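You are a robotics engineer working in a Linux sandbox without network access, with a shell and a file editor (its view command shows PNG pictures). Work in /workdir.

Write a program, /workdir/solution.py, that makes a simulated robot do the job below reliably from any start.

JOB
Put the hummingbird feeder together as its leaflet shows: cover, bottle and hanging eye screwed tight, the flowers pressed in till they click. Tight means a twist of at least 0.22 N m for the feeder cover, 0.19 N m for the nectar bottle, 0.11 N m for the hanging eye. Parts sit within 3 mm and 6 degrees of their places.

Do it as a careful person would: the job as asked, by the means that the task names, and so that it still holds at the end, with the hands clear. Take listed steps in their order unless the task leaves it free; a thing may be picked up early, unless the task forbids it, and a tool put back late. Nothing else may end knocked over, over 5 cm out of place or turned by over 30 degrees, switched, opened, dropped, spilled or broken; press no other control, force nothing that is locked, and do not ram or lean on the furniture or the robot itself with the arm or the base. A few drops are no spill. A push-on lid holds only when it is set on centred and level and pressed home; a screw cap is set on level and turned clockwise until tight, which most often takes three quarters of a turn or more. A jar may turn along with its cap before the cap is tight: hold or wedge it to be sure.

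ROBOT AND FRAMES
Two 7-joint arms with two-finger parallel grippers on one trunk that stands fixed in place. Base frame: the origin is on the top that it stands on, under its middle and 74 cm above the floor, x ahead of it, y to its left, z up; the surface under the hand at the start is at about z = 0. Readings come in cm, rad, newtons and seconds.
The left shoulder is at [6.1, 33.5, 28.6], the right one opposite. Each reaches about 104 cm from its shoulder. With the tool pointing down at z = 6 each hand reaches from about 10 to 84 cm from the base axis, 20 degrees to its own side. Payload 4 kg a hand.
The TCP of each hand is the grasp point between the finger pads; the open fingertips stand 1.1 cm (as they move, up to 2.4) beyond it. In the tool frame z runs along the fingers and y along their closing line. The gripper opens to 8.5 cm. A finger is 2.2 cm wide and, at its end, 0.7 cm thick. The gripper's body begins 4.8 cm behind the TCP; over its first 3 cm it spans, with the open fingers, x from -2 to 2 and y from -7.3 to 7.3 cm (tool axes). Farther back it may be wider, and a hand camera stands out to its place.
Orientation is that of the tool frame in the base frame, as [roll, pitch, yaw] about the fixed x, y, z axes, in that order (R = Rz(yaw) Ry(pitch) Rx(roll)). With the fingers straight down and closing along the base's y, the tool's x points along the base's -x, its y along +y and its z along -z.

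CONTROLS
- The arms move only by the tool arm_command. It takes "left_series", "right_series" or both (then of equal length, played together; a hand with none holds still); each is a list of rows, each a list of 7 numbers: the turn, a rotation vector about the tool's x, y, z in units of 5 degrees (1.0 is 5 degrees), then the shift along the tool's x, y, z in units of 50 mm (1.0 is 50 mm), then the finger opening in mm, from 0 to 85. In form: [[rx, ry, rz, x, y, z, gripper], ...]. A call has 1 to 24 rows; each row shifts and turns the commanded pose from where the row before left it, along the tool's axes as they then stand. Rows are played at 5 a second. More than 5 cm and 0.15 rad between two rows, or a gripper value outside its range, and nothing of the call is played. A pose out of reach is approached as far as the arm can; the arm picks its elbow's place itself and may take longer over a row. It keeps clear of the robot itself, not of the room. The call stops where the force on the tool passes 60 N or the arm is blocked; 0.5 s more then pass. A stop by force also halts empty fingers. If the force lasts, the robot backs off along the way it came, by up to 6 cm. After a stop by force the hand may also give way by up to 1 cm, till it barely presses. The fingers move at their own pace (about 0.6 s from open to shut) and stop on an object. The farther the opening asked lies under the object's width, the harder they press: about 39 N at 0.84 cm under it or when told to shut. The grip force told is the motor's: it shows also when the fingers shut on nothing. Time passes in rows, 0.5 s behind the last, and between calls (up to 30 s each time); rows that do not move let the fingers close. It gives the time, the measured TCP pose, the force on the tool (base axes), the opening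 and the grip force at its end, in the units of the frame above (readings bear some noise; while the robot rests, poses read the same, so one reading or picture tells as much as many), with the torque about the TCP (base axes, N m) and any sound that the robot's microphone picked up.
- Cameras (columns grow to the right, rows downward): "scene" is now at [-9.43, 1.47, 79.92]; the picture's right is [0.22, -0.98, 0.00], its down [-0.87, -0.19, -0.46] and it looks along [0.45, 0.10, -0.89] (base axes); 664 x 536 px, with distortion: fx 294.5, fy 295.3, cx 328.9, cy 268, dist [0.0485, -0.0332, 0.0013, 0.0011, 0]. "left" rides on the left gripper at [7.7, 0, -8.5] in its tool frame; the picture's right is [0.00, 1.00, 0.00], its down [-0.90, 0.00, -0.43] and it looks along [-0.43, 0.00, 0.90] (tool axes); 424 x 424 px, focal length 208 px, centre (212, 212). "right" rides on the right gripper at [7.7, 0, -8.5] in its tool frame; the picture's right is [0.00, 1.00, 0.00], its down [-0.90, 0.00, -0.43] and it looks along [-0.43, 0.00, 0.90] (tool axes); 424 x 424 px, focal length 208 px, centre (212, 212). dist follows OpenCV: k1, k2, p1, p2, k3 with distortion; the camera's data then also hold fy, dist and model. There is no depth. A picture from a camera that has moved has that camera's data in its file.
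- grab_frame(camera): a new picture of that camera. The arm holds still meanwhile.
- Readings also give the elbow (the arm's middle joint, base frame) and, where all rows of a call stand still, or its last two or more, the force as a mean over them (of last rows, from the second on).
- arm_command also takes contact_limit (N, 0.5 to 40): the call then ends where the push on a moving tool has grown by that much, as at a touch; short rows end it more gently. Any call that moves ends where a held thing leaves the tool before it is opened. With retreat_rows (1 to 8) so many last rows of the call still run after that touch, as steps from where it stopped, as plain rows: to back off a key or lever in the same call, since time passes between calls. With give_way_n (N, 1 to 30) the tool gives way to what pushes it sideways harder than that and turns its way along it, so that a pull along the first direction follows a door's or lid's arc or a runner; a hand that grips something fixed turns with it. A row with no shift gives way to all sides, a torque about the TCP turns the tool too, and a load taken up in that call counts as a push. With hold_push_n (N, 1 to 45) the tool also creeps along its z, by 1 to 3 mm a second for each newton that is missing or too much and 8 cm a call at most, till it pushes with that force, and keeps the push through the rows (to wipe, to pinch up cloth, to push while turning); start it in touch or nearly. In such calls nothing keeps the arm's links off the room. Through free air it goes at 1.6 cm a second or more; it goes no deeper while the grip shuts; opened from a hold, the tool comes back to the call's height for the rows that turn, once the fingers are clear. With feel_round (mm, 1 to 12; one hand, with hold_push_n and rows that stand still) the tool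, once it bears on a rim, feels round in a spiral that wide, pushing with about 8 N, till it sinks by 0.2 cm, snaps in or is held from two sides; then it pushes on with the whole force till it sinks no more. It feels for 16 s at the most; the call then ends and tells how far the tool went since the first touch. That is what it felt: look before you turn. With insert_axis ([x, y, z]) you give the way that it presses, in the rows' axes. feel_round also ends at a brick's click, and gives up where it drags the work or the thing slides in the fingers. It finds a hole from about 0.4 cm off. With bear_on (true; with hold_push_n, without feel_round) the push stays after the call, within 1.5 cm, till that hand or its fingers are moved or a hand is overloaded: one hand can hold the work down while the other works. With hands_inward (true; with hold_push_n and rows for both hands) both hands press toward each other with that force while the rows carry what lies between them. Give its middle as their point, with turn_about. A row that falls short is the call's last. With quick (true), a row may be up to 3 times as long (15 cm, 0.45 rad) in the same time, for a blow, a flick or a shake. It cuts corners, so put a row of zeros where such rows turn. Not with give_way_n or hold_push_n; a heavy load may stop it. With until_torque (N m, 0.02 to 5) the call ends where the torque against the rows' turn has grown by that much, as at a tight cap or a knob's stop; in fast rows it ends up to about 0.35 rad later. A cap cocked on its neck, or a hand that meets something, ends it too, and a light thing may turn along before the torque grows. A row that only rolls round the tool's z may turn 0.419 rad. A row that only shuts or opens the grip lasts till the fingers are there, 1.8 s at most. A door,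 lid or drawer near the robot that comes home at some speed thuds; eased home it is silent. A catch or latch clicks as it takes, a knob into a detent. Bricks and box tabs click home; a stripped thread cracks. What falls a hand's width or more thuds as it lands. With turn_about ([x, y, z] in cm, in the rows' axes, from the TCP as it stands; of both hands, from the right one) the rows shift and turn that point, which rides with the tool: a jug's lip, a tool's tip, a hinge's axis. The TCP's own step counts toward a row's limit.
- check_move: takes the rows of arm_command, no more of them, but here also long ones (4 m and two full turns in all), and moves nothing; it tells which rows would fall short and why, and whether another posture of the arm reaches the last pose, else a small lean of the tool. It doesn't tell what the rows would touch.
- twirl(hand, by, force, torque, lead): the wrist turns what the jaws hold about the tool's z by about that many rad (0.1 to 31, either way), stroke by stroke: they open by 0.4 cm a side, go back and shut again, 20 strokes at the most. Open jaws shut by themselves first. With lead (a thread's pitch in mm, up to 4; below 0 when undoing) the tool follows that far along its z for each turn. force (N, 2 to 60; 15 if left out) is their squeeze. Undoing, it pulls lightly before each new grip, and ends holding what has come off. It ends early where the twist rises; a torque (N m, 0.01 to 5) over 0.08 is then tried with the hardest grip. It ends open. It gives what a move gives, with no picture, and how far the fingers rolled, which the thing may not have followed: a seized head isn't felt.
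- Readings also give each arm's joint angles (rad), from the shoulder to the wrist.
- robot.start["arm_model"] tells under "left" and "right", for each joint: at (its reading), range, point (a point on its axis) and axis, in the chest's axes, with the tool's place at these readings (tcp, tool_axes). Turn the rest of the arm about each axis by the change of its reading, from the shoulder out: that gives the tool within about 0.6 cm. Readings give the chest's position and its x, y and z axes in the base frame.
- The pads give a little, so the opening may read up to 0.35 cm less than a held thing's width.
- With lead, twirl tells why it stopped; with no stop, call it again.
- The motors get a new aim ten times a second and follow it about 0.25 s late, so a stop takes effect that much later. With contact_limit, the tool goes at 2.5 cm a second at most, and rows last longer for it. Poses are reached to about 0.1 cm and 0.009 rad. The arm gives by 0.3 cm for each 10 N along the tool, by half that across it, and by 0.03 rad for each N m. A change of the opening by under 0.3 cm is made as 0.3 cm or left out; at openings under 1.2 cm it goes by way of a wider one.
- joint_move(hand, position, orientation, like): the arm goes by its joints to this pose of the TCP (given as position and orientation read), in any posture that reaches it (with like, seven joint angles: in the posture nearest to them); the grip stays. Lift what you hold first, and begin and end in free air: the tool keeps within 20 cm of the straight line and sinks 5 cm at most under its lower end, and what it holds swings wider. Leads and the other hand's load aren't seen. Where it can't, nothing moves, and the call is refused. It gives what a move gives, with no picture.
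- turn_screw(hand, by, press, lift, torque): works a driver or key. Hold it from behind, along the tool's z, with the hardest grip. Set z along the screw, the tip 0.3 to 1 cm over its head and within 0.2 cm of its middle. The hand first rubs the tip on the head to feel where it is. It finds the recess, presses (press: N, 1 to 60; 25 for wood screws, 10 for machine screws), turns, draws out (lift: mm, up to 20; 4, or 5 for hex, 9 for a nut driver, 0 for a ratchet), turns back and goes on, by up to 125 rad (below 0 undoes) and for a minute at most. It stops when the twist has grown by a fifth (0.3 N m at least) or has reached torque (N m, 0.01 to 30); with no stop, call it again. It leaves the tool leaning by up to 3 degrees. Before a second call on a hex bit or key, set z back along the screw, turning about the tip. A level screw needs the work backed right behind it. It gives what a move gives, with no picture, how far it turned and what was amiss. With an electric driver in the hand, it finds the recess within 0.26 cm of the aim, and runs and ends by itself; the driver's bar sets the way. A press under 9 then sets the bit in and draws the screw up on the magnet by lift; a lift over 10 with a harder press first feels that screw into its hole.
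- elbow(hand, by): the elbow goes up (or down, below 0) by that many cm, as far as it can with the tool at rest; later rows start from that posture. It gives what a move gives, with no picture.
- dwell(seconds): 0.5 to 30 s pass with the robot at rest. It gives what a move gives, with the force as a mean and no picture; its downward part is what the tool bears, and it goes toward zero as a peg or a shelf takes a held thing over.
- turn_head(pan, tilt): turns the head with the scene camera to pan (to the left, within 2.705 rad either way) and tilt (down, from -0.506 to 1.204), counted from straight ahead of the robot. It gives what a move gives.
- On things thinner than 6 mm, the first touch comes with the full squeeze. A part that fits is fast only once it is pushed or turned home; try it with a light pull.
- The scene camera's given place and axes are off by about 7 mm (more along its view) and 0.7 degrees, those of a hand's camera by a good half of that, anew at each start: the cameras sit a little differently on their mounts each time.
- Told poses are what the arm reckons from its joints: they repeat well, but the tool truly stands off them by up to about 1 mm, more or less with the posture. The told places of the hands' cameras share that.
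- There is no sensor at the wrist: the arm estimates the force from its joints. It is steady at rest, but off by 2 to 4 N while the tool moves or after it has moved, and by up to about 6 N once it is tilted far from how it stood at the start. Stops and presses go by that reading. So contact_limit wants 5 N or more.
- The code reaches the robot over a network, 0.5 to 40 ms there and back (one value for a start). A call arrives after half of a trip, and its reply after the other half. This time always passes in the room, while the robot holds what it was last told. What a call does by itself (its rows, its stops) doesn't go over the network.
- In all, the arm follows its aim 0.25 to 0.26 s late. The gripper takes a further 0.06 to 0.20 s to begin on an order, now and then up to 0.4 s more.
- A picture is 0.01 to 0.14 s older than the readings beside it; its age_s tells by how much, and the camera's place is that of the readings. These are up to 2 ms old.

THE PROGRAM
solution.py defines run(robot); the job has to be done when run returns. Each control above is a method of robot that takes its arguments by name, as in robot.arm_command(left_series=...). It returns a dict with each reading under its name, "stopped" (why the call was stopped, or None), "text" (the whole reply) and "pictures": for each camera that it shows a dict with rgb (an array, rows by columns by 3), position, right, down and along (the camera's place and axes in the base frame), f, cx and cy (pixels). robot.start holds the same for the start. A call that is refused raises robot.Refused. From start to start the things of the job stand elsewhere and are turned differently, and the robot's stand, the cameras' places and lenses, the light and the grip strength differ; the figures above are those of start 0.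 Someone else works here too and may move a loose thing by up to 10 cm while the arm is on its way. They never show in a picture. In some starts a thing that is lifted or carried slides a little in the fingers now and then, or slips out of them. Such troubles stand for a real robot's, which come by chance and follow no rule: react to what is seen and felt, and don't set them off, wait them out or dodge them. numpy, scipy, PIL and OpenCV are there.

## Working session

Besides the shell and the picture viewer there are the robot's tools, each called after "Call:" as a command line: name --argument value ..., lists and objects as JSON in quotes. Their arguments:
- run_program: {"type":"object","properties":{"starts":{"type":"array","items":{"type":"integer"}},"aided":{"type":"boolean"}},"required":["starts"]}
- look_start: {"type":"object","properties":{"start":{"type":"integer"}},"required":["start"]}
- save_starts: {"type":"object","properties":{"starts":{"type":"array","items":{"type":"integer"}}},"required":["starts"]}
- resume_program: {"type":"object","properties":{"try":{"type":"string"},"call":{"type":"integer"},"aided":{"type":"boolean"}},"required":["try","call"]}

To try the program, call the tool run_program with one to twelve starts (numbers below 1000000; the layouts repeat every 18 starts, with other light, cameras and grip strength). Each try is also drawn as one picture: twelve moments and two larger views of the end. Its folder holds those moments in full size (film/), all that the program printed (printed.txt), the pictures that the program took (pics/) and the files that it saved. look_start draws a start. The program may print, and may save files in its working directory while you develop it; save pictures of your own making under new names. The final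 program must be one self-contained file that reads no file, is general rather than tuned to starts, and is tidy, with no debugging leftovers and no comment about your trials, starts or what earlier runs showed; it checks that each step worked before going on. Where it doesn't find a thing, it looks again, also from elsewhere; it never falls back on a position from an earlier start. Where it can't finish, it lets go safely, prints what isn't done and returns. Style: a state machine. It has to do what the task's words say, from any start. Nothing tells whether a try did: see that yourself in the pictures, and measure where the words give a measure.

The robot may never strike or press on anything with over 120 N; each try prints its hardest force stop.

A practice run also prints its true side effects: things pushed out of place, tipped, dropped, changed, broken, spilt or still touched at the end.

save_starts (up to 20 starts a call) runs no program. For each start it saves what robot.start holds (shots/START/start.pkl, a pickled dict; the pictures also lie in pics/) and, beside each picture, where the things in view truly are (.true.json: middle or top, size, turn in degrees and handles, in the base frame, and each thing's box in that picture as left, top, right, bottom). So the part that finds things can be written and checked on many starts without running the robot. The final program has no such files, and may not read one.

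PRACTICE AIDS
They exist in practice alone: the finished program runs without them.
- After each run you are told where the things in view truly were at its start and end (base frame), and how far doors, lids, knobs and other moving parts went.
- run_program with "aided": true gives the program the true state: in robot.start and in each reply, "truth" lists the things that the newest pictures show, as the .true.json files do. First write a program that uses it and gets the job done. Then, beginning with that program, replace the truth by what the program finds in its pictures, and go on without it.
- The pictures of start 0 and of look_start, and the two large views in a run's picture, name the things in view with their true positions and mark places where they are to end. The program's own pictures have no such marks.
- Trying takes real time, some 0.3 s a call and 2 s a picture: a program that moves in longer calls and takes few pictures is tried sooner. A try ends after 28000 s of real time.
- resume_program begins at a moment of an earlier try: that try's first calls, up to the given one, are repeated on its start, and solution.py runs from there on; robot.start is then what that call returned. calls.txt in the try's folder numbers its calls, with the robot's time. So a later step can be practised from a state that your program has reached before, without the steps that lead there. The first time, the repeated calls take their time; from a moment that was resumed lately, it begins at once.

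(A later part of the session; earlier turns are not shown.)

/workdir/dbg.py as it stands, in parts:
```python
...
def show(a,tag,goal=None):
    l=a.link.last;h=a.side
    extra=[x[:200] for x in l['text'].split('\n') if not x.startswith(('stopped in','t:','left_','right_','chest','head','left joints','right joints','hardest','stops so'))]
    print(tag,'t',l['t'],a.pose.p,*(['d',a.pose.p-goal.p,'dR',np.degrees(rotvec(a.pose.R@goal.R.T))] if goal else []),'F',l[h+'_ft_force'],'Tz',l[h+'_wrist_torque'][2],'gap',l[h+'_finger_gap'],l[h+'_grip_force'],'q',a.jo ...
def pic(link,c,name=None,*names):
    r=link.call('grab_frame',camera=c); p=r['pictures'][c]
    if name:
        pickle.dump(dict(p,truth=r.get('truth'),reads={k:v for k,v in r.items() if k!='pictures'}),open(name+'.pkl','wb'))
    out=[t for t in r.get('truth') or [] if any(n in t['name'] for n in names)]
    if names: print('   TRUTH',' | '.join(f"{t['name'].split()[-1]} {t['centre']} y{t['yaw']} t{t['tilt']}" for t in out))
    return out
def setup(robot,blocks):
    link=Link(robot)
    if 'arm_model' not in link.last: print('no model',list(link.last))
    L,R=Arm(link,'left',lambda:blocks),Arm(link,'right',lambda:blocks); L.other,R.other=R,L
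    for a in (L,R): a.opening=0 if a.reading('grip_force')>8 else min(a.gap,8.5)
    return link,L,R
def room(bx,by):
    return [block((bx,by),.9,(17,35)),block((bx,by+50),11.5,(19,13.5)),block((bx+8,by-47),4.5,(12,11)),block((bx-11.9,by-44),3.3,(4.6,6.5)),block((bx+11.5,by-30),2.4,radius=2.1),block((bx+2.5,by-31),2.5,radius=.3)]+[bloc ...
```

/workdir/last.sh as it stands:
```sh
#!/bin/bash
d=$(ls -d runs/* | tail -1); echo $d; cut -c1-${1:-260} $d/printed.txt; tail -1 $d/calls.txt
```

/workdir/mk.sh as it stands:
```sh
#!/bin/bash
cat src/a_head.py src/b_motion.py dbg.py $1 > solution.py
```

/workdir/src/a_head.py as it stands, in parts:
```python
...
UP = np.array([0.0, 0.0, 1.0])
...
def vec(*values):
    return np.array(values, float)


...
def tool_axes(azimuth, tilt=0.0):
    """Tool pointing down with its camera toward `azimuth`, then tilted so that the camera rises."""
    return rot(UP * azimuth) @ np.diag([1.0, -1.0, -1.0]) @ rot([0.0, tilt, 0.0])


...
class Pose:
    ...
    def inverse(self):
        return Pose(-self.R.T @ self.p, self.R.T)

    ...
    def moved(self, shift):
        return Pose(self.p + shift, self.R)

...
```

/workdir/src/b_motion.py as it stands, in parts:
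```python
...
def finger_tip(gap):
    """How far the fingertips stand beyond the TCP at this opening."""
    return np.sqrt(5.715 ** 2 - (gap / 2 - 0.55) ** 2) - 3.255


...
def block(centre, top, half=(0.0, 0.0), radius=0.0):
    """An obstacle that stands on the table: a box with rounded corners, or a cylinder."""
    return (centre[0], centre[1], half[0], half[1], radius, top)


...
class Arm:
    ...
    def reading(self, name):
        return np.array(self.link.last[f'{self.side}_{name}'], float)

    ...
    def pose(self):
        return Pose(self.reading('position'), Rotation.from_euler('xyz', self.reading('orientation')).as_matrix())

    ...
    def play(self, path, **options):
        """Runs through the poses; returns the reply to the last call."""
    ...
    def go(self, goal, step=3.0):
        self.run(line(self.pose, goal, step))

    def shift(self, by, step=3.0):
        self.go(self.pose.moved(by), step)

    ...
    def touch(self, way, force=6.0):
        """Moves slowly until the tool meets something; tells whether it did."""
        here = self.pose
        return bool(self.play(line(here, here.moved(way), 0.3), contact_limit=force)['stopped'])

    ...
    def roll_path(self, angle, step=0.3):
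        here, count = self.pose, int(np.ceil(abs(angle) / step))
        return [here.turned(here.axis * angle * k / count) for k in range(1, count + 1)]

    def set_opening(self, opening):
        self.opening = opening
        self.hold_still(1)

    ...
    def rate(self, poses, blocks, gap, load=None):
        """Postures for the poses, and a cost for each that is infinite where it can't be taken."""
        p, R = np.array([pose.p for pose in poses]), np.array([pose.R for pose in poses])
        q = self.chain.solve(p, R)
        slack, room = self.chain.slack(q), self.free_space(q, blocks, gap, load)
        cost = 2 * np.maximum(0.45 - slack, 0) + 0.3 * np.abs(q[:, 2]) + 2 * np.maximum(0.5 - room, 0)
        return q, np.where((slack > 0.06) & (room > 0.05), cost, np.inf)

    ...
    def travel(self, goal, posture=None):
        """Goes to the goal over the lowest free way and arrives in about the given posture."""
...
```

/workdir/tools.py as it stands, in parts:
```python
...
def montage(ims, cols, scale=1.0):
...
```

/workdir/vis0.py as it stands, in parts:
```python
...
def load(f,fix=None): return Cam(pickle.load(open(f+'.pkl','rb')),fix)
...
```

Call:
resume_program --try "017_start4" --call 218 --aided true

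```text
start 4: the program ran to its end; ended at 364 s after 16 calls; force stops 0; side effects: dryer ball was pushed out of place; hb eye is still touched; picture: runs/018_start4/film.png
truly, at the start (base frame, cm): perch ring middle [42.5, 29.5, 1.4], turned -90.0 degrees; ant moat middle [38.9, -17.2, 2.0], turned -90.0 degrees; feeder cover middle [20.6, -21.5, 2.6], turned -33.0 degrees; feeding flower middle [19.8, 23.3, 2.1], turned 99.0 degrees; feeding flower middle [25.6, -0.3, 2.1], turned 0.0 degrees; feeding flower middle [27.3, 36.7, 2.1], turned 55.0 degrees; feeding flower middle [25.6, 21.8, 2.1], turned -58.0 degrees; feeding flower middle [19.5, 38.3, 2.1], turned -89.0 degrees; nectar bottle middle [47.4, -24.0, 9.3], turned -90.0 degrees; hanging eye middle [47.6, -16.2, 1.6], turned -124.0 degrees; folded teal t-shirt middle [44.0, -41.3, 3.1], turned -89.0 degrees; nectar basin middle [31.4, 8.5, 2.6], turned -90.0 degrees; folded blue t-shirt middle [43.8, -41.0, 1.0], turned -91.0 degrees; teal board middle [35.9, 6.0, 1.3], turned -90.0 degrees; hummingbird feeder leaflet middle [63.3, 6.0, 13.3], turned -90.0 degrees; wooden tray middle [24.0, -38.0, 1.6], turned -90.0 degrees
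truly, at the end (base frame, cm): perch ring middle [32.1, 7.9, 2.0], turned 4.0 degrees; ant moat middle [32.1, 8.1, 19.1], turned -33.0 degrees; feeder cover middle [32.1, 8.1, 5.0], turned 42.0 degrees; feeding flower middle [19.8, 23.3, 2.1], turned 99.0 degrees; feeding flower middle [31.6, 12.3, 4.7], turned 76.0 degrees; feeding flower middle [27.3, 36.7, 2.1], turned 55.0 degrees; feeding flower middle [25.6, 21.8, 2.1], turned -58.0 degrees; feeding flower middle [19.5, 38.3, 2.1], turned -89.0 degrees; nectar bottle middle [32.1, 8.1, 13.1], turned -176.0 degrees; hanging eye middle [31.9, 8.1, 24.6], turned -152.0 degrees; nectar basin middle [32.1, 8.1, 2.6], turned 3.0 degrees; teal board middle [35.9, 6.0, 1.3], turned -90.0 degrees; orange t-shirt middle [40.6, 54.8, 3.6], its own corners (two of the hem, then the upper outer ends) [[39.0, 52.6, 0.5], [39.8, 57.8, 0.6], [37.1, 63.2, 0.5], [45.6, 50.1, 0.5]], the middle of its top edge [40.1, 57.6, 6.9], 19% lying open; dryer ball middle [23.8, 53.2, 3.2], turned -88.0 degrees; wash basket middle [35.5, 55.5, 2.8], turned -90.0 degrees; hummingbird feeder leaflet middle [63.3, 6.0, 13.3], turned -90.0 degrees
   TRUTH moat [32.1, 8.1, 19.1] y-33.0 t0 | bottle [32.1, 8.1, 13.1] y-176.0 t0
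0 1.5707963267948966 [ 0.46  0.68 -0.02  1.93  0.4   0.47  1.72] [0.28 0.79] [ inf  inf  inf  inf  inf  inf  inf  inf  inf  inf  inf  inf  inf  inf  inf  inf  inf  inf  inf  inf  inf  inf 0.57  inf] [ 0.13  0.96 -0.21  1.93 -1.33  1.46  2.86] [-0.44  0.9  -0.  ]
0 1.3962634015954636 [ 0.59  0.69 -0.    2.01  0.88  0.44  1.15] [0.36 1.16] [ inf  inf  inf  inf  inf  inf  inf  inf  inf  inf  inf  inf  inf  inf  inf  inf  inf  inf  inf  inf  inf  inf 0.32 0.03] [ 0.28  0.9  -0.09  1.66 -1.12  1.57  2.58] [-0.65  0.74 -0.17]
1 1.5707963267948966 [ 0.5   0.68  0.04  1.93  0.33  0.46 -1.35] [0.28 0.82] [ inf  inf  inf  inf  inf  inf  inf  inf  inf  inf  inf  inf  inf  inf  inf  inf  inf  inf  inf  inf  inf 0.29 0.02  inf] [ 0.23  0.95 -0.06  1.94 -1.38  1.57 -0.26] [-0.44  0.9  -0.  ]
1 1.3962634015954636 [ 0.67  0.69  0.12  2.02  0.75  0.39 -1.87] [0.39 1.3 ] [ inf  inf  inf  inf  inf  inf  inf  inf  inf  inf  inf  inf  inf  inf  inf  inf  inf  inf  inf  inf  inf 0.31 0.   0.02] [ 0.29  0.81 -0.    1.96 -1.35  1.47 -0.38] [-0.43  0.89 -0.17]
pre t 354.1 [ 48.1  -16.51   7.62] d [-0.61  0.47  3.89] dR [ 0.17  0.09 -0.11] F [-0.6, 1.2, -0.5] Tz 0.05 gap 3.8 0.0 q [ 0.7   0.61  0.3   1.92 -0.02  0.54  2.11] 
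   TRUTH eye [47.7, -16.3, 1.6] y-124.0 t101
at t 355.8 [ 48.72 -16.98   3.78] d [0.01 0.   0.05] dR [ 0.01 -0.15  0.01] F [-0.7, 1.9, -0.1] Tz 0.3 gap 3.8 0.0 q [ 0.66  0.69  0.28  1.94 -0.02  0.43  2.11] 
   TRUTH eye [47.7, -16.3, 1.6] y-124.0 t101
shut t 356.9 [ 48.71 -17.     3.76] d [-0.   -0.02  0.03] dR [ 0.01 -0.15  0.01] F [-0.5, 1.6, 0.2] Tz 0.29 gap 1.6 40.1 q [ 0.66  0.69  0.28  1.94 -0.02  0.43  2.11] 
   TRUTH eye [47.7, -16.2, 1.6] y-124.0 t101
   TRUTH eye [47.7, -16.2, 4.6] y-124.0 t101
over t 363.2 [32.91  6.49 24.72] d [0.01 0.04 1.92] dR [-0.08 -0.06  0.22] F [-1.1, 3.6, 1.1] Tz 0.25 gap 1.6 39.9 q [ 0.19  0.9  -0.13  1.94 -1.36  1.53  2.83] 
   TRUTH bottle [32.1, 8.1, 13.1] y-176.0 t0 | eye [32.0, 8.2, 26.4] y-152.0 t1
over t 364.0 [32.83  6.36 22.85] d [-0.07 -0.09  0.05] dR [0.04 0.02 0.23] F [-2.9, 3.8, 1.9] Tz 0.23 gap 1.6 39.7 q [ 0.19  0.95 -0.13  1.94 -1.36  1.52  2.87] 
   TRUTH bottle [32.1, 8.1, 13.1] y-176.0 t0 | eye [31.9, 8.1, 24.6] y-152.0 t0
```

```bash
cd /workdir; ./last.sh 400; cat > mont.py <<'E'
import sys,glob,pickle,cv2; from tools import montage
d=sorted(glob.glob('runs/*'))[-1] if sys.argv[1]=='-' else glob.glob('runs/'+sys.argv[1]+'*')[0]
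ims=[pickle.load(open(f'{d}/{k}.pkl','rb'))['rgb'][80:360,72:352][::-1,::-1,::-1] for k in sys.argv[2:]]
cv2.imwrite('tmp/a.png',montage(ims,4,1.3))
E
python3 mont.py - t0 e0 e1 e2 e3 e4 e5
```

```text
runs/018_start4
   TRUTH moat [32.1, 8.1, 19.1] y-33.0 t0 | bottle [32.1, 8.1, 13.1] y-176.0 t0
0 1.5707963267948966 [ 0.46  0.68 -0.02  1.93  0.4   0.47  1.72] [0.28 0.79] [ inf  inf  inf  inf  inf  inf  inf  inf  inf  inf  inf  inf  inf  inf  inf  inf  inf  inf  inf  inf  inf  inf 0.57  inf] [ 0.13  0.96 -0.21  1.93 -1.33  1.46  2.86] [-0.44  0.9  -0.  ]
0 1.3962634015954636 [ 0.59  0.69 -0.    2.01  0.88  0.44  1.15] [0.36 1.16] [ inf  inf  inf  inf  inf  inf  inf  inf  inf  inf  inf  inf  inf  inf  inf  inf  inf  inf  inf  inf  inf  inf 0.32 0.03] [ 0.28  0.9  -0.09  1.66 -1.12  1.57  2.58] [-0.65  0.74 -0.17]
1 1.5707963267948966 [ 0.5   0.68  0.04  1.93  0.33  0.46 -1.35] [0.28 0.82] [ inf  inf  inf  inf  inf  inf  inf  inf  inf  inf  inf  inf  inf  inf  inf  inf  inf  inf  inf  inf  inf 0.29 0.02  inf] [ 0.23  0.95 -0.06  1.94 -1.38  1.57 -0.26] [-0.44  0.9  -0.  ]
1 1.3962634015954636 [ 0.67  0.69  0.12  2.02  0.75  0.39 -1.87] [0.39 1.3 ] [ inf  inf  inf  inf  inf  inf  inf  inf  inf  inf  inf  inf  inf  inf  inf  inf  inf  inf  inf  inf  inf 0.31 0.   0.02] [ 0.29  0.81 -0.    1.96 -1.35  1.47 -0.38] [-0.43  0.89 -0.17]
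pre t 354.1 [ 48.1  -16.51   7.62] d [-0.61  0.47  3.89] dR [ 0.17  0.09 -0.11] F [-0.6, 1.2, -0.5] Tz 0.05 gap 3.8 0.0 q [ 0.7   0.61  0.3   1.92 -0.02  0.54  2.11] 
   TRUTH eye [47.7, -16.3, 1.6] y-124.0 t101
at t 355.8 [ 48.72 -16.98   3.78] d [0.01 0.   0.05] dR [ 0.01 -0.15  0.01] F [-0.7, 1.9, -0.1] Tz 0.3 gap 3.8 0.0 q [ 0.66  0.69  0.28  1.94 -0.02  0.43  2.11] 
   TRUTH eye [47.7, -16.3, 1.6] y-124.0 t101
shut t 356.9 [ 48.71 -17.     3.76] d [-0.   -0.02  0.03] dR [ 0.01 -0.15  0.01] F [-0.5, 1.6, 0.2] Tz 0.29 gap 1.6 40.1 q [ 0.66  0.69  0.28  1.94 -0.02  0.43  2.11] 
   TRUTH eye [47.7, -16.2, 1.6] y-124.0 t101
   TRUTH eye [47.7, -16.2, 4.6] y-124.0 t101
over t 363.2 [32.91  6.49 24.72] d [0.01 0.04 1.92] dR [-0.08 -0.06  0.22] F [-1.1, 3.6, 1.1] Tz 0.25 gap 1.6 39.9 q [ 0.19  0.9  -0.13  1.94 -1.36  1.53  2.83] 
   TRUTH bottle [32.1, 8.1, 13.1] y-176.0 t0 | eye [32.0, 8.2, 26.4] y-152.0 t1
over t 364.0 [32.83  6.36 22.85] d [-0.07 -0.09  0.05] dR [0.04 0.02 0.23] F [-2.9, 3.8, 1.9] Tz 0.23 gap 1.6 39.7 q [ 0.19  0.95 -0.13  1.94 -1.36  1.52  2.87] 
   TRUTH bottle [32.1, 8.1, 13.1] y-176.0 t0 | eye [31.9, 8.1, 24.6] y-152.0 t0
234 364.0 s grab_frame
```

View /workdir/tmp/a.png

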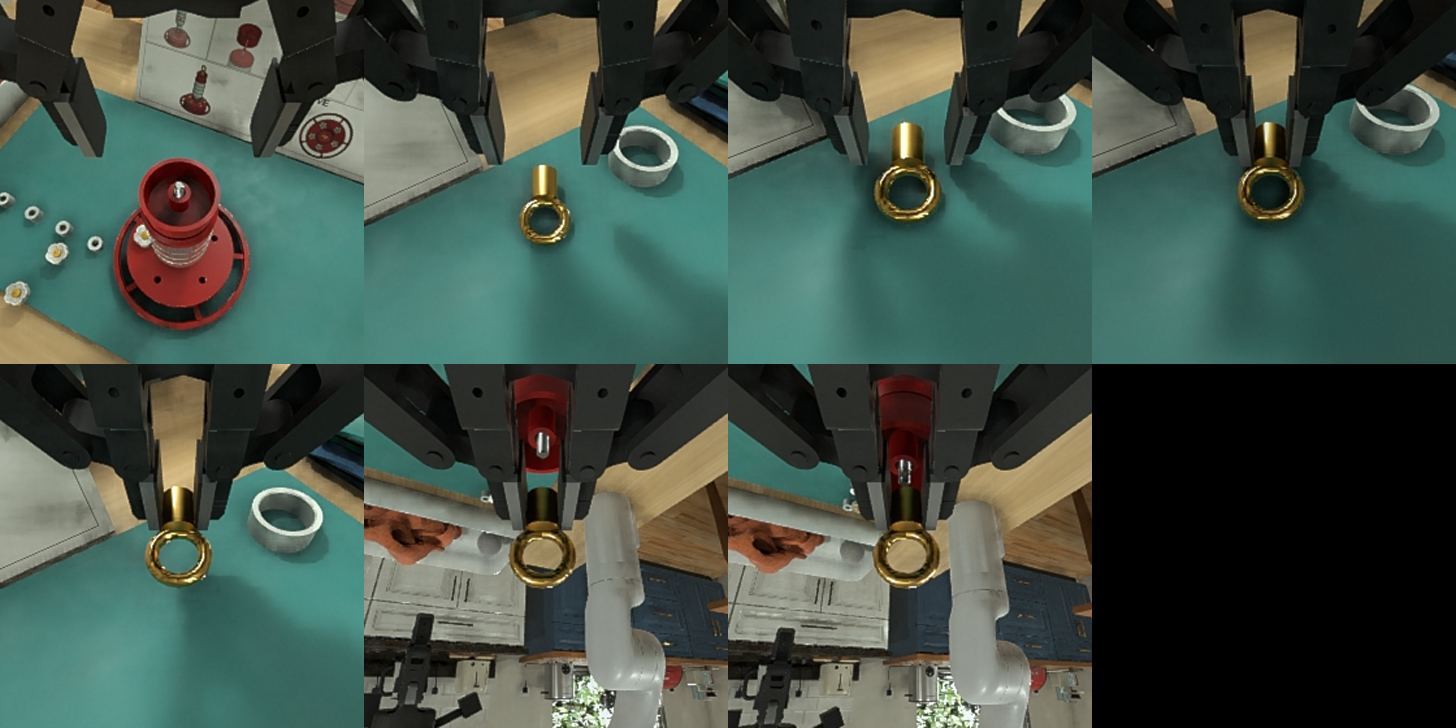

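```bash
cd /workdir; cat > e.py <<'E'
def run(robot):
    link,L,R=setup(robot,[])
    t=pic(link,'right',None,'eye','bottle'); c={x['name'].split()[-1]:vec(*x['centre']) for x in t}
    base=R.pose.moved((c['bottle']-c['eye'])*[1,1,0]-UP*.3); y=base.R[:,1]; z=base.R[:,2]
    for k,(dy,dz) in enumerate([(.4,0),(.3,0),(.2,0),(.1,0),(0,0),(-.1,0),(-.2,0),(-.3,0),(0,.3),(0,.2),(0,.1),(0,-.1),(0,-.2),(0,-.3)]):
        g=base.moved(dy*y+dz*z); R.go(g); R.go(g); a=base.inverse()@R.pose
        hit=R.touch(-UP*1.6,5); b=base.inverse()@R.pose
        print((dy,dz),'before',a.p[1:],'after',b.p[1:],'sank',round(b.p[0],2),hit,R.reading('ft_force'),end=''); pic(link,'right','k%d'%k,'eye','bottle')
        R.shift(UP*(base.p[2]-R.pose.p[2]),1)
    R.go(base); R.go(base)
E
./mk.sh e.py
```

```text
(no output)
```

Call:
resume_program --try "018_start4" --call 234 --aided true

```text
start 4: the program ran to its end; ended at 418 s after 73 calls; force stops 0; side effects: dryer ball was pushed out of place; hb eye is still touched; picture: runs/019_start4/film.png
truly, at the start (base frame, cm): perch ring middle [42.5, 29.5, 1.4], turned -90.0 degrees; ant moat middle [38.9, -17.2, 2.0], turned -90.0 degrees; feeder cover middle [20.6, -21.5, 2.6], turned -33.0 degrees; feeding flower middle [19.8, 23.3, 2.1], turned 99.0 degrees; feeding flower middle [25.6, -0.3, 2.1], turned 0.0 degrees; feeding flower middle [27.3, 36.7, 2.1], turned 55.0 degrees; feeding flower middle [25.6, 21.8, 2.1], turned -58.0 degrees; feeding flower middle [19.5, 38.3, 2.1], turned -89.0 degrees; nectar bottle middle [47.4, -24.0, 9.3], turned -90.0 degrees; hanging eye middle [47.6, -16.2, 1.6], turned -124.0 degrees; folded teal t-shirt middle [44.0, -41.3, 3.1], turned -89.0 degrees;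 nectar basin middle [31.4, 8.5, 2.6], turned -90.0 degrees; folded blue t-shirt middle [43.8, -41.0, 1.0], turned -91.0 degrees; teal board middle [35.9, 6.0, 1.3], turned -90.0 degrees; hummingbird feeder leaflet middle [63.3, 6.0, 13.3], turned -90.0 degrees; wooden tray middle [24.0, -38.0, 1.6], turned -90.0 degrees
truly, at the end (base frame, cm): perch ring middle [32.3, 7.5, 2.0], turned 4.0 degrees; ant moat middle [32.1, 7.7, 19.1], turned -35.0 degrees; feeder cover middle [32.2, 7.7, 5.0], turned 42.0 degrees; feeding flower middle [19.8, 23.3, 2.1], turned 99.0 degrees; feeding flower middle [31.7, 11.9, 4.7], turned 76.0 degrees; feeding flower middle [27.3, 36.7, 2.1], turned 55.0 degrees; feeding flower middle [25.6, 21.8, 2.1], turned -58.0 degrees; feeding flower middle [19.5, 38.3, 2.1], turned -89.0 degrees; nectar bottle middle [32.2, 7.7, 13.1], turned -177.0 degrees; hanging eye middle [32.2, 8.0, 24.3], turned -150.0 degrees; nectar basin middle [32.2, 7.7, 2.6], turned 2.0 degrees; teal board middle [35.9, 6.0, 1.3], turned -90.0 degrees; orange t-shirt middle [40.6, 54.8, 3.6], its own corners (two of the hem, then the upper outer ends) [[39.0, 52.6, 0.5], [39.8, 57.8, 0.6], [37.1, 63.2, 0.5], [45.6, 50.1, 0.5]], the middle of its top edge [40.1, 57.6, 6.9], 19% lying open; dryer ball middle [23.8, 53.2, 3.2], turned -88.0 degrees; wash basket middle [35.5, 55.5, 2.8], turned -90.0 degrees; hummingbird feeder leaflet middle [63.3, 6.0, 13.3], turned -90.0 degrees
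   TRUTH bottle [32.1, 8.1, 13.1] y-176.0 t0 | eye [32.0, 8.1, 24.5] y-152.0 t1
(0.4, 0) before [ 0.4  -0.06] after [ 0.39 -0.04] sank -0.45 True [-2.1  4.2  3.7]   TRUTH bottle [32.1, 8.1, 13.1] y-176.0 t0 | eye [32.4, 8.2, 23.8] y-152.0 t0
(0.3, 0) before [0.32 0.01] after [0.29 0.  ] sank -0.47 True [-3.   3.6  2.9]   TRUTH bottle [32.1, 8.1, 13.1] y-176.0 t0 | eye [32.3, 8.2, 23.8] y-152.0 t0
(0.2, 0) before [0.27 0.01] after [0.29 0.02] sank -0.48 True [-3.8  4.1  1.6]   TRUTH bottle [32.1, 8.1, 13.1] y-176.0 t0 | eye [32.3, 8.2, 23.8] y-152.0 t0
(0.1, 0) before [ 0.09 -0.06] after [ 0.05 -0.04] sank -1.05 True [-3.7  4.5  3.2]   TRUTH bottle [32.1, 8.0, 13.1] y-176.0 t0 | eye [32.1, 8.1, 23.2] y-152.0 t0
(0, 0) before [-0.03  0.05] after [ 0.01 -0.  ] sank -0.48 True [-2.2  2.9  3.5]   TRUTH bottle [32.2, 8.0, 13.1] y-176.0 t0 | eye [32.1, 8.1, 23.8] y-152.0 t0
(-0.1, 0) before [-0.12 -0.05] after [-0.13 -0.04] sank -0.46 True [-2.4  2.1  3.8]   TRUTH bottle [32.2, 8.0, 13.1] y-176.0 t0 | eye [32.0, 8.0, 23.8] y-152.0 t1
(-0.2, 0) before [-0.17 -0.05] after [-0.17 -0.05] sank -0.46 True [-3.8  4.5  2.8]   TRUTH bottle [32.2, 8.0, 13.1] y-176.0 t0 | eye [31.9, 8.0, 23.8] y-152.0 t0
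(-0.3, 0) before [-0.27 -0.  ] after [-0.37  0.02] sank -0.5 True [-2.5  4.2  3. ]   TRUTH bottle [32.2, 8.0, 13.1] y-176.0 t0 | eye [31.7, 8.0, 23.8] y-152.0 t1
(0, 0.3) before [0.02 0.27] after [0.04 0.27] sank -0.47 True [-0.7  3.7  3.9]   TRUTH bottle [32.2, 8.0, 13.1] y-176.0 t0 | eye [32.0, 8.4, 23.8] y-152.0 t0
(0, 0.2) before [-0.02  0.19] after [-0.    0.25] sank -0.45 True [-1.   3.7  3. ]   TRUTH bottle [32.2, 8.0, 13.1] y-176.0 t0 | eye [31.9, 8.3, 23.8] y-152.0 t0
(0, 0.1) before [-0.09  0.1 ] after [-0.06  0.12] sank -0.47 True [-2.7  3.1  2.8]   TRUTH bottle [32.2, 8.0, 13.1] y-176.0 t0 | eye [31.9, 8.2, 23.8] y-152.0 t1
(0, -0.1) before [ 0.03 -0.1 ] after [ 0.1  -0.16] sank -1.09 True [-1.9  3.2  3.9]   TRUTH bottle [32.2, 8.0, 13.1] y-176.0 t0 | eye [32.2, 8.0, 23.2] y-152.0 t0
(0, -0.2) before [ 0.04 -0.22] after [-0.03 -0.31] sank -1.07 True [-2.1  3.2  3.1]   TRUTH bottle [32.2, 7.8, 13.1] y-176.0 t0 | eye [32.2, 7.8, 23.2] y-151.0 t0
(0, -0.3) before [-0.06 -0.32] after [ 0.02 -0.38] sank -1.06 True [-2.1  4.6  4.1]   TRUTH bottle [32.2, 7.7, 13.1] y-176.0 t0 | eye [32.2, 7.8, 23.2] y-150.0 t0
```

```bash
cd /workdir
tail -1 runs/019_start4/calls.txt; cat > e.py <<'E'
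def run(robot):
    B=room(35.9,6)+[block((32.2,7.7),20.2,radius=2.9),block((32.2,7.7),25.6,radius=1),block((32.1,8.1),7,radius=8.5)]
    link,L,R=setup(robot,B)
    R.shift(vec(0,-.28,0)); pic(link,'right',None,'eye','bottle')
    R.touch(-UP*1.6,5); show(R,'touch'); pic(link,'right',None,'eye','bottle')
    R.set_opening(4.5); pic(link,'right','r0','eye','bottle'); R.shift(-R.pose.axis*5+UP*2); t=pic(link,'right','r1','eye','bottle')
    e=[x for x in t if 'eye' in x['name']][0]; c=vec(*e['centre']); a=np.radians(e['yaw'])
    ps=[Pose(c+UP*(0.2+finger_tip(.55)),tool_axes(a+k*np.pi)) for k in (0,1)]
    q,cost=R.rate([p.moved(UP*5) for p in ps],B,4); print(q); k=q[:,6].argmax(); g=ps[k]
    R.opening=4; R.travel(g.moved(UP*5),q[k]); show(R,'above'); pic(link,'right','r2','eye','bottle')
    R.go(g,2); R.go(g); pic(link,'right','r3','eye'); R.set_opening(0); show(R,'shut',g); pic(link,'right','r4','eye','bottle')
    for s in range(6):
        for j in range(2):
            R.play(R.roll_path(np.pi/2),hold_push_n=6); show(R,'roll'); 
        t=pic(link,'right',None,'eye','bottle')
        if R.reading('wrist_torque')[2]>.4: break
        R.set_opening(4); R.play(R.roll_path(-np.pi,.4)); R.set_opening(0)
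    pic(link,'right','r5','eye','bottle')
E
./mk.sh e.py
```

```text
307 418.2 s arm_command
```

Call:
resume_program --try "019_start4" --call 307 --aided true

```text
start 4: the program ran to its end; ended at 501 s after 52 calls; force stops 0; side effects: dryer ball was pushed out of place; hb eye is still touched; picture: runs/020_start4/film.png
truly, at the start (base frame, cm): perch ring middle [42.5, 29.5, 1.4], turned -90.0 degrees; ant moat middle [38.9, -17.2, 2.0], turned -90.0 degrees; feeder cover middle [20.6, -21.5, 2.6], turned -33.0 degrees; feeding flower middle [19.8, 23.3, 2.1], turned 99.0 degrees; feeding flower middle [25.6, -0.3, 2.1], turned 0.0 degrees; feeding flower middle [27.3, 36.7, 2.1], turned 55.0 degrees; feeding flower middle [25.6, 21.8, 2.1], turned -58.0 degrees; feeding flower middle [19.5, 38.3, 2.1], turned -89.0 degrees; nectar bottle middle [47.4, -24.0, 9.3], turned -90.0 degrees; hanging eye middle [47.6, -16.2, 1.6], turned -124.0 degrees; folded teal t-shirt middle [44.0, -41.3, 3.1], turned -89.0 degrees; nectar basin middle [31.4, 8.5, 2.6], turned -90.0 degrees; folded blue t-shirt middle [43.8, -41.0, 1.0], turned -91.0 degrees; teal board middle [35.9, 6.0, 1.3], turned -90.0 degrees; hummingbird feeder leaflet middle [63.3, 6.0, 13.3], turned -90.0 degrees; wooden tray middle [24.0, -38.0, 1.6], turned -90.0 degrees
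truly, at the end (base frame, cm): perch ring middle [32.3, 7.6, 2.0], turned 4.0 degrees; ant moat middle [32.3, 7.7, 19.1], turned -34.0 degrees; feeder cover middle [32.2, 7.7, 5.0], turned 42.0 degrees; feeding flower middle [19.8, 23.3, 2.1], turned 99.0 degrees; feeding flower middle [31.8, 12.0, 4.7], turned 76.0 degrees; feeding flower middle [27.3, 36.7, 2.1], turned 55.0 degrees; feeding flower middle [25.6, 21.8, 2.1], turned -58.0 degrees; feeding flower middle [19.5, 38.3, 2.1], turned -89.0 degrees; nectar bottle middle [32.2, 7.7, 13.1], turned -176.0 degrees; hanging eye middle [32.2, 7.8, 22.9], turned -149.0 degrees; nectar basin middle [32.2, 7.7, 2.6], turned 3.0 degrees; teal board middle [35.9, 6.0, 1.3], turned -90.0 degrees; orange t-shirt middle [40.6, 54.8, 3.6], its own corners (two of the hem, then the upper outer ends) [[39.0, 52.6, 0.5], [39.8, 57.8, 0.6], [37.1, 63.2, 0.5], [45.6, 50.1, 0.5]], the middle of its top edge [40.1, 57.6, 6.9], 19% lying open; dryer ball middle [23.8, 53.2, 3.2], turned -88.0 degrees; wash basket middle [35.5, 55.5, 2.8], turned -90.0 degrees; hummingbird feeder leaflet middle [63.3, 6.0, 13.3], turned -90.0 degrees
]
above t 428.1 [32.2   7.76 30.91] F [-0.7, 0.9, 0.8] Tz 0.13 gap 3.97 0.0 q [ 0.89  0.44 -0.17  1.3   0.07  1.42  2.62] 
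   TRUTH bottle [32.2, 7.6, 13.1] y-177.0 t0 | eye [32.2, 7.7, 23.2] y-149.0 t0
   TRUTH eye [32.2, 7.7, 23.2] y-149.0 t0
shut t 431.1 [32.26  7.68 25.9 ] d [ 0.06 -0.02  0.05] dR [0.33 0.07 0.09] F [-1.5, 2.0, 0.4] Tz -0.01 gap 0.63 38.9 q [ 0.9   0.46 -0.15  1.42  0.07  1.26  2.63] 
   TRUTH bottle [32.2, 7.6, 13.1] y-177.0 t0 | eye [32.2, 7.7, 23.2] y-149.0 t0
roll t 434.1 [32.23  7.6  25.87] F [-1.0, -0.7, 6.9] Tz 0.24 gap 0.63 39.2 q [ 1.09  0.45  0.15  1.44 -0.07  1.26  1.17] 
roll t 436.9 [32.15  7.67 25.86] F [-4.6, -1.8, 6.5] Tz 0.02 gap 0.63 39.3 q [ 1.28  0.47  0.45  1.44 -0.21  1.28 -0.27] 
   TRUTH bottle [32.2, 7.7, 13.1] y-177.0 t0 | eye [32.2, 7.7, 23.2] y31.0 t0
roll t 445.2 [32.24  7.62 25.47] F [-1.9, -1.7, 6.5] Tz 0.07 gap 0.63 39.3 q [ 0.42  0.68 -1.07  1.41  0.6   1.4   0.62] 
roll t 448.1 [32.14  7.66 25.47] F [-3.0, 0.6, 5.7] Tz 0.08 gap 0.63 39.5 q [ 0.61  0.54 -0.64  1.42  0.32  1.3  -0.72] 
   TRUTH bottle [32.2, 7.7, 13.1] y-177.0 t0 | eye [32.2, 7.7, 23.1] y-149.0 t0
roll t 456.8 [32.23  7.64 25.22] F [-2.2, -0.3, 3.9] Tz 0.08 gap 0.63 39.4 q [ 0.41  0.69 -1.08  1.42  0.61  1.39  0.62] 
roll t 459.7 [32.14  7.66 25.19] F [-0.6, -1.3, 7.2] Tz 0.08 gap 0.63 39.2 q [ 0.6   0.54 -0.65  1.43  0.33  1.28 -0.73] 
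   TRUTH bottle [32.2, 7.7, 13.1] y-177.0 t0 | eye [32.2, 7.7, 23.1] y31.0 t0
roll t 468.6 [32.22  7.66 25.12] F [0.5, -0.9, 6.8] Tz 0.02 gap 0.63 39.1 q [ 0.41  0.7  -1.1   1.42  0.63  1.4   0.6 ] 
roll t 471.4 [32.13  7.67 25.1 ] F [-0.9, 1.0, 5.8] Tz 0.06 gap 0.63 39.3 q [ 0.59  0.55 -0.67  1.43  0.34  1.28 -0.74] 
   TRUTH bottle [32.2, 7.7, 13.1] y-176.0 t0 | eye [32.2, 7.7, 23.0] y-149.0 t0
roll t 480.4 [32.21  7.63 25.08] F [-1.6, 1.9, 5.4] Tz 0.02 gap 0.63 38.5 q [ 0.4   0.7  -1.11  1.42  0.64  1.4   0.6 ] 
roll t 483.4 [32.13  7.69 25.04] F [-1.6, 1.8, 3.3] Tz 0.16 gap 0.63 38.7 q [ 0.59  0.55 -0.68  1.43  0.35  1.29 -0.75] 
   TRUTH bottle [32.2, 7.7, 13.1] y-176.0 t0 | eye [32.2, 7.7, 23.0] y31.0 t0
roll t 492.3 [32.23  7.66 25.02] F [-0.3, 1.5, 8.0] Tz 0.15 gap 0.63 39.3 q [ 0.4   0.7  -1.11  1.42  0.64  1.4   0.6 ] 
roll t 495.1 [32.18  7.72 24.98] F [-1.5, 1.4, 7.1] Tz 0.06 gap 0.63 39.4 q [ 0.58  0.55 -0.68  1.43  0.35  1.28 -0.74] 
   TRUTH bottle [32.2, 7.7, 13.1] y-176.0 t0 | eye [32.3, 7.8, 22.9] y-149.0 t0
   TRUTH bottle [32.2, 7.7, 13.1] y-176.0 t0 | eye [32.2, 7.8, 22.9] y-149.0 t0
```

```bash
cd /workdir; ./last.sh 200; python3 mont.py - r0 r1 r2 r3 r4 r5
```

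```text
runs/020_start4
   TRUTH bottle [32.2, 7.7, 13.1] y-177.0 t0 | eye [32.1, 7.7, 24.3] y-150.0 t0
touch t 420.8 [33.06  5.97 21.49] F [-2.0, 3.7, 3.1] Tz 0.27 gap 1.6 40.1 q [ 0.15  0.99 -0.17  1.93 -1.33  1.49  2.89] stopped in row 6 (right hand): the force on the tool changed by as much as was a
   TRUTH bottle [32.2, 7.6, 13.1] y-177.0 t0 | eye [32.2, 7.7, 23.2] y-149.0 t0
   TRUTH bottle [32.2, 7.6, 13.1] y-177.0 t0 | eye [32.2, 7.7, 23.2] y-149.0 t0
   TRUTH bottle [32.2, 7.6, 13.1] y-177.0 t0 | eye [32.2, 7.7, 23.2] y-149.0 t0
[[ 0.93  0.43 -0.11  1.3   0.05  1.41  2.65]
 [ 1.    0.43  0.    1.31  0.    1.41 -0.46]]
above t 428.1 [32.2   7.76 30.91] F [-0.7, 0.9, 0.8] Tz 0.13 gap 3.97 0.0 q [ 0.89  0.44 -0.17  1.3   0.07  1.42  2.62] 
   TRUTH bottle [32.2, 7.6, 13.1] y-177.0 t0 | eye [32.2, 7.7, 23.2] y-149.0 t0
   TRUTH eye [32.2, 7.7, 23.2] y-149.0 t0
shut t 431.1 [32.26  7.68 25.9 ] d [ 0.06 -0.02  0.05] dR [0.33 0.07 0.09] F [-1.5, 2.0, 0.4] Tz -0.01 gap 0.63 38.9 q [ 0.9   0.46 -0.15  1.42  0.07  1.26  2.63] 
   TRUTH bottle [32.2, 7.6, 13.1] y-177.0 t0 | eye [32.2, 7.7, 23.2] y-149.0 t0
roll t 434.1 [32.23  7.6  25.87] F [-1.0, -0.7, 6.9] Tz 0.24 gap 0.63 39.2 q [ 1.09  0.45  0.15  1.44 -0.07  1.26  1.17] 
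roll t 436.9 [32.15  7.67 25.86] F [-4.6, -1.8, 6.5] Tz 0.02 gap 0.63 39.3 q [ 1.28  0.47  0.45  1.44 -0.21  1.28 -0.27] 
   TRUTH bottle [32.2, 7.7, 13.1] y-177.0 t0 | eye [32.2, 7.7, 23.2] y31.0 t0
roll t 445.2 [32.24  7.62 25.47] F [-1.9, -1.7, 6.5] Tz 0.07 gap 0.63 39.3 q [ 0.42  0.68 -1.07  1.41  0.6   1.4   0.62] 
roll t 448.1 [32.14  7.66 25.47] F [-3.0, 0.6, 5.7] Tz 0.08 gap 0.63 39.5 q [ 0.61  0.54 -0.64  1.42  0.32  1.3  -0.72] 
   TRUTH bottle [32.2, 7.7, 13.1] y-177.0 t0 | eye [32.2, 7.7, 23.1] y-149.0 t0
roll t 456.8 [32.23  7.64 25.22] F [-2.2, -0.3, 3.9] Tz 0.08 gap 0.63 39.4 q [ 0.41  0.69 -1.08  1.42  0.61  1.39  0.62] 
roll t 459.7 [32.14  7.66 25.19] F [-0.6, -1.3, 7.2] Tz 0.08 gap 0.63 39.2 q [ 0.6   0.54 -0.65  1.43  0.33  1.28 -0.73] 
   TRUTH bottle [32.2, 7.7, 13.1] y-177.0 t0 | eye [32.2, 7.7, 23.1] y31.0 t0
roll t 468.6 [32.22  7.66 25.12] F [0.5, -0.9, 6.8] Tz 0.02 gap 0.63 39.1 q [ 0.41  0.7  -1.1   1.42  0.63  1.4   0.6 ] 
roll t 471.4 [32.13  7.67 25.1 ] F [-0.9, 1.0, 5.8] Tz 0.06 gap 0.63 39.3 q [ 0.59  0.55 -0.67  1.43  0.34  1.28 -0.74] 
   TRUTH bottle [32.2, 7.7, 13.1] y-176.0 t0 | eye [32.2, 7.7, 23.0] y-149.0 t0
roll t 480.4 [32.21  7.63 25.08] F [-1.6, 1.9, 5.4] Tz 0.02 gap 0.63 38.5 q [ 0.4   0.7  -1.11  1.42  0.64  1.4   0.6 ] 
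roll t 483.4 [32.13  7.69 25.04] F [-1.6, 1.8, 3.3] Tz 0.16 gap 0.63 38.7 q [ 0.59  0.55 -0.68  1.43  0.35  1.29 -0.75] 
   TRUTH bottle [32.2, 7.7, 13.1] y-176.0 t0 | eye [32.2, 7.7, 23.0] y31.0 t0
roll t 492.3 [32.23  7.66 25.02] F [-0.3, 1.5, 8.0] Tz 0.15 gap 0.63 39.3 q [ 0.4   0.7  -1.11  1.42  0.64  1.4   0.6 ] 
roll t 495.1 [32.18  7.72 24.98] F [-1.5, 1.4, 7.1] Tz 0.06 gap 0.63 39.4 q [ 0.58  0.55 -0.68  1.43  0.35  1.28 -0.74] 
   TRUTH bottle [32.2, 7.7, 13.1] y-176.0 t0 | eye [32.3, 7.8, 22.9] y-149.0 t0
   TRUTH bottle [32.2, 7.7, 13.1] y-176.0 t0 | eye [32.2, 7.8, 22.9] y-149.0 t0
359 501.2 s grab_frame
```

View /workdir/tmp/a.png

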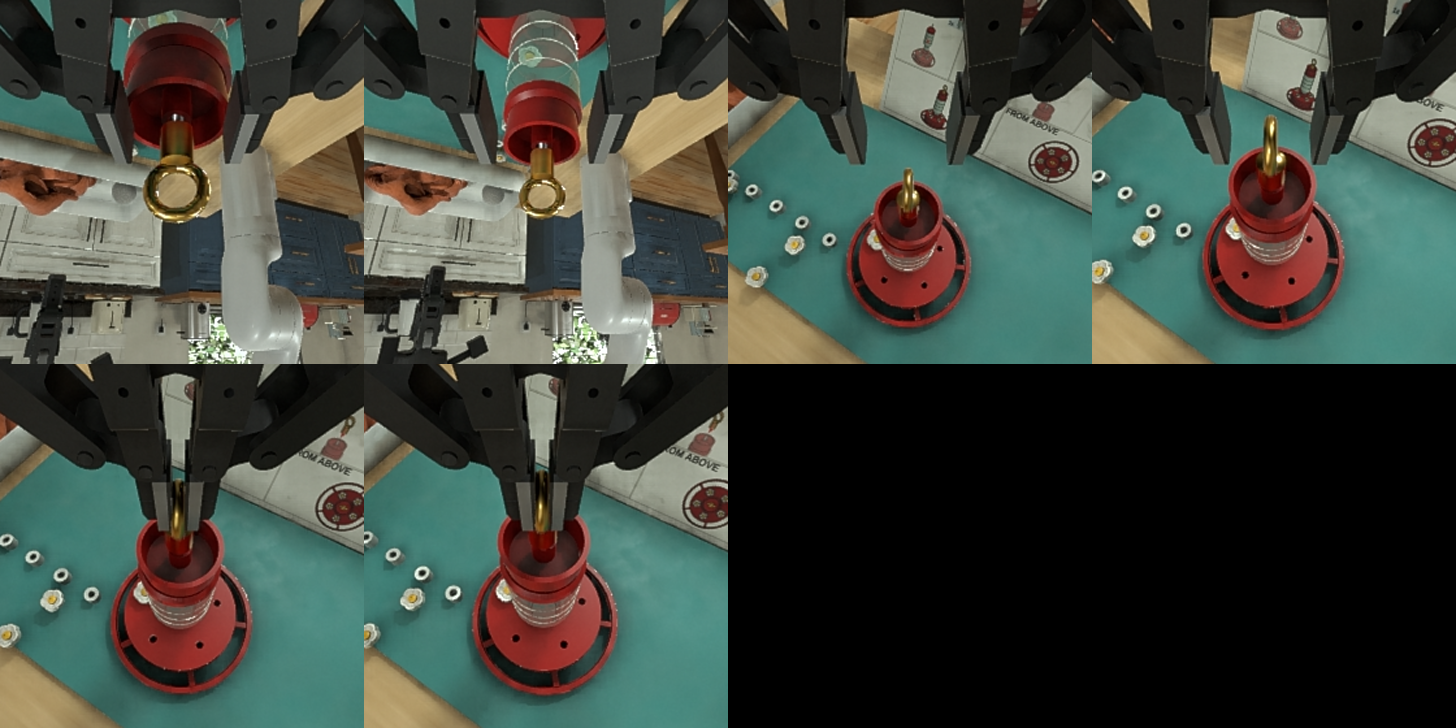

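```bash
cd /workdir
cat > e.py <<'E'
def run(robot):
    link,L,R=setup(robot,[])
    def regrip(a,z):
        R.set_opening(4); h=R.pose; R.go(Pose(vec(32.2,7.7,z),h.R)); R.play(R.roll_path(a,.41)); R.go(Pose(vec(32.2,7.7,z),R.pose.R)); R.set_opening(0); show(R,'shut')
    regrip(-np.pi,25.5)
    for s in range(3):
        R.shift(-UP*.15); R.play(R.roll_path(np.pi,.41)); show(R,'roll'); t=pic(link,'right',None,'eye','bottle'); regrip(-np.pi,25.4)
    for s in range(4):
        R.shift(-UP*.15); R.play(R.roll_path(np.pi,.41)); show(R,'roll'); t=pic(link,'right',None,'eye','bottle'); regrip(-np.pi,25.3)
    for push in (4,7,10,14,20,28):
        R.play(R.roll_path(.25,.06),hold_push_n=push); show(R,'push%d'%push); R.play(R.roll_path(.25,.06),hold_push_n=push); show(R,'push%d'%push); pic(link,'right',None,'eye','bottle','moat')
E
./mk.sh e.py
```

```text
(no output)
```

Call:
resume_program --try "020_start4" --call 359 --aided true

```text
start 4: the program ran to its end; ended at 602 s after 79 calls; force stops 0; side effects: dryer ball was pushed out of place; hb eye is still touched; picture: runs/021_start4/film.png
truly, at the start (base frame, cm): perch ring middle [42.5, 29.5, 1.4], turned -90.0 degrees; ant moat middle [38.9, -17.2, 2.0], turned -90.0 degrees; feeder cover middle [20.6, -21.5, 2.6], turned -33.0 degrees; feeding flower middle [19.8, 23.3, 2.1], turned 99.0 degrees; feeding flower middle [25.6, -0.3, 2.1], turned 0.0 degrees; feeding flower middle [27.3, 36.7, 2.1], turned 55.0 degrees; feeding flower middle [25.6, 21.8, 2.1], turned -58.0 degrees; feeding flower middle [19.5, 38.3, 2.1], turned -89.0 degrees; nectar bottle middle [47.4, -24.0, 9.3], turned -90.0 degrees; hanging eye middle [47.6, -16.2, 1.6], turned -124.0 degrees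; folded teal t-shirt middle [44.0, -41.3, 3.1], turned -89.0 degrees; nectar basin middle [31.4, 8.5, 2.6], turned -90.0 degrees; folded blue t-shirt middle [43.8, -41.0, 1.0], turned -91.0 degrees; teal board middle [35.9, 6.0, 1.3], turned -90.0 degrees; hummingbird feeder leaflet middle [63.3, 6.0, 13.3], turned -90.0 degrees; wooden tray middle [24.0, -38.0, 1.6], turned -90.0 degrees
truly, at the end (base frame, cm): perch ring middle [32.5, 7.7, 2.0], turned -158.0 degrees; ant moat middle [32.6, 7.7, 19.1], turned 159.0 degrees; feeder cover middle [32.5, 7.7, 5.0], turned -124.0 degrees; feeding flower middle [19.8, 23.3, 2.1], turned 99.0 degrees; feeding flower middle [34.0, 3.7, 4.7], turned -90.0 degrees; feeding flower middle [27.3, 36.7, 2.1], turned 55.0 degrees; feeding flower middle [25.6, 21.8, 2.1], turned -58.0 degrees; feeding flower middle [19.5, 38.3, 2.1], turned -89.0 degrees; nectar bottle middle [32.5, 7.7, 13.1], turned 18.0 degrees; hanging eye middle [32.5, 7.7, 22.6], turned -13.0 degrees; nectar basin middle [32.5, 7.7, 2.6], turned -163.0 degrees; teal board middle [35.9, 6.0, 1.3], turned -90.0 degrees; orange t-shirt middle [40.6, 54.8, 3.6], its own corners (two of the hem, then the upper outer ends) [[39.0, 52.6, 0.5], [39.8, 57.8, 0.6], [37.1, 63.2, 0.5], [45.6, 50.1, 0.5]], the middle of its top edge [40.1, 57.6, 6.9], 19% lying open; dryer ball middle [23.8, 53.2, 3.2], turned -88.0 degrees; wash basket middle [35.5, 55.5, 2.8], turned -90.0 degrees; hummingbird feeder leaflet middle [63.3, 6.0, 13.3], turned -90.0 degrees
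.28 -2.04  1.42  1.33  2.05  3.06] 
roll t 576.9 [32.09  7.81 25.24] F [-3.2, 2.7, -0.3] Tz 0.29 gap 0.63 39.2 q [ 1.13  0.46  0.21  1.45 -0.1   1.24  1.  ] 
   TRUTH bottle [32.1, 7.8, 13.1] y112.0 t0 | eye [32.1, 7.7, 22.6] y110.0 t0
shut t 583.6 [32.12  7.72 25.3 ] F [0.5, 0.8, 0.6] Tz 0.15 gap 0.63 39.4 q [ 0.43  1.28 -2.03  1.42  1.33  2.05  3.06] 
push4 t 585.1 [32.08  7.75 25.29] F [-1.4, 1.1, 6.3] Tz 0.43 gap 0.67 39.5 q [ 0.41  1.26 -2.    1.42  1.3   2.01  2.84] 
push4 t 586.7 [32.12  7.7  25.29] F [0.5, 1.8, 4.8] Tz 0.61 gap 0.67 39.1 q [ 0.4   1.23 -1.96  1.42  1.27  1.98  2.61] 
   TRUTH moat [32.1, 7.8, 19.1] y-130.0 t0 | bottle [32.2, 7.8, 13.1] y88.0 t0 | eye [32.1, 7.7, 22.6] y82.0 t0
push7 t 588.2 [32.13  7.72 25.29] F [-1.5, 2.4, 8.7] Tz 0.72 gap 0.67 39.4 q [ 0.39  1.2  -1.91  1.42  1.24  1.94  2.37] 
push7 t 589.8 [32.12  7.69 25.28] F [-0.3, 2.1, 6.4] Tz 0.71 gap 0.67 39.5 q [ 0.37  1.17 -1.87  1.43  1.21  1.9   2.14] 
   TRUTH moat [32.1, 7.8, 19.1] y-150.0 t0 | bottle [32.2, 7.7, 13.1] y69.0 t0 | eye [32.2, 7.7, 22.6] y54.0 t0
push10 t 591.3 [32.17  7.71 25.27] F [0.5, 3.5, 10.8] Tz 0.65 gap 0.67 39.9 q [ 0.36  1.14 -1.82  1.43  1.18  1.85  1.91] 
push10 t 592.8 [32.1   7.75 25.26] F [-0.2, 2.1, 8.7] Tz 0.65 gap 0.67 39.5 q [ 0.35  1.11 -1.78  1.42  1.14  1.81  1.68] 
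   TRUTH moat [32.2, 7.9, 19.1] y-172.0 t0 | bottle [32.2, 7.8, 13.1] y47.0 t0 | eye [32.1, 7.8, 22.6] y25.0 t0
push14 t 594.4 [32.09  7.7  25.2 ] F [0.0, 2.0, 13.9] Tz 0.93 gap 1.07 39.9 q [ 0.34  1.07 -1.73  1.43  1.1   1.77  1.46] 
push14 t 595.9 [32.09  7.74 25.07] F [-0.8, 0.1, 12.5] Tz 0.82 gap 0.92 39.8 q [ 0.34  1.04 -1.68  1.43  1.06  1.73  1.24] 
   TRUTH moat [32.2, 7.9, 19.1] y172.0 t0 | bottle [32.2, 7.8, 13.1] y31.0 t0 | eye [32.2, 7.8, 22.6] y4.0 t0
push20 t 597.5 [32.01  7.78 24.86] F [-1.9, 0.7, 18.0] Tz 1.02 gap 1.45 39.7 q [ 0.33  1.   -1.62  1.44  1.03  1.68  1.  ] 
push20 t 599.0 [32.03  7.86 24.51] F [-2.3, 1.2, 18.6] Tz 0.91 gap 1.36 39.9 q [ 0.33  0.97 -1.57  1.45  0.99  1.63  0.78] 
   TRUTH moat [32.5, 7.8, 19.1] y160.0 t0 | bottle [32.5, 7.7, 13.1] y18.0 t0 | eye [32.5, 7.7, 22.6] y-10.0 t0
push28 t 600.6 [31.91  8.04 24.38] F [-4.4, 4.1, 26.8] Tz 0.7 gap 1.68 40.2 q [ 0.33  0.93 -1.51  1.45  0.95  1.58  0.55] 
push28 t 602.2 [31.9   8.24 24.29] F [-3.9, 8.9, 27.5] Tz 0.7 gap 1.91 39.3 q [ 0.34  0.89 -1.45  1.45  0.91  1.53  0.33] 
   TRUTH moat [32.6, 7.7, 19.1] y159.0 t0 | bottle [32.5, 7.7, 13.1] y18.0 t0 | eye [32.5, 7.7, 22.6] y-13.0 t0
```

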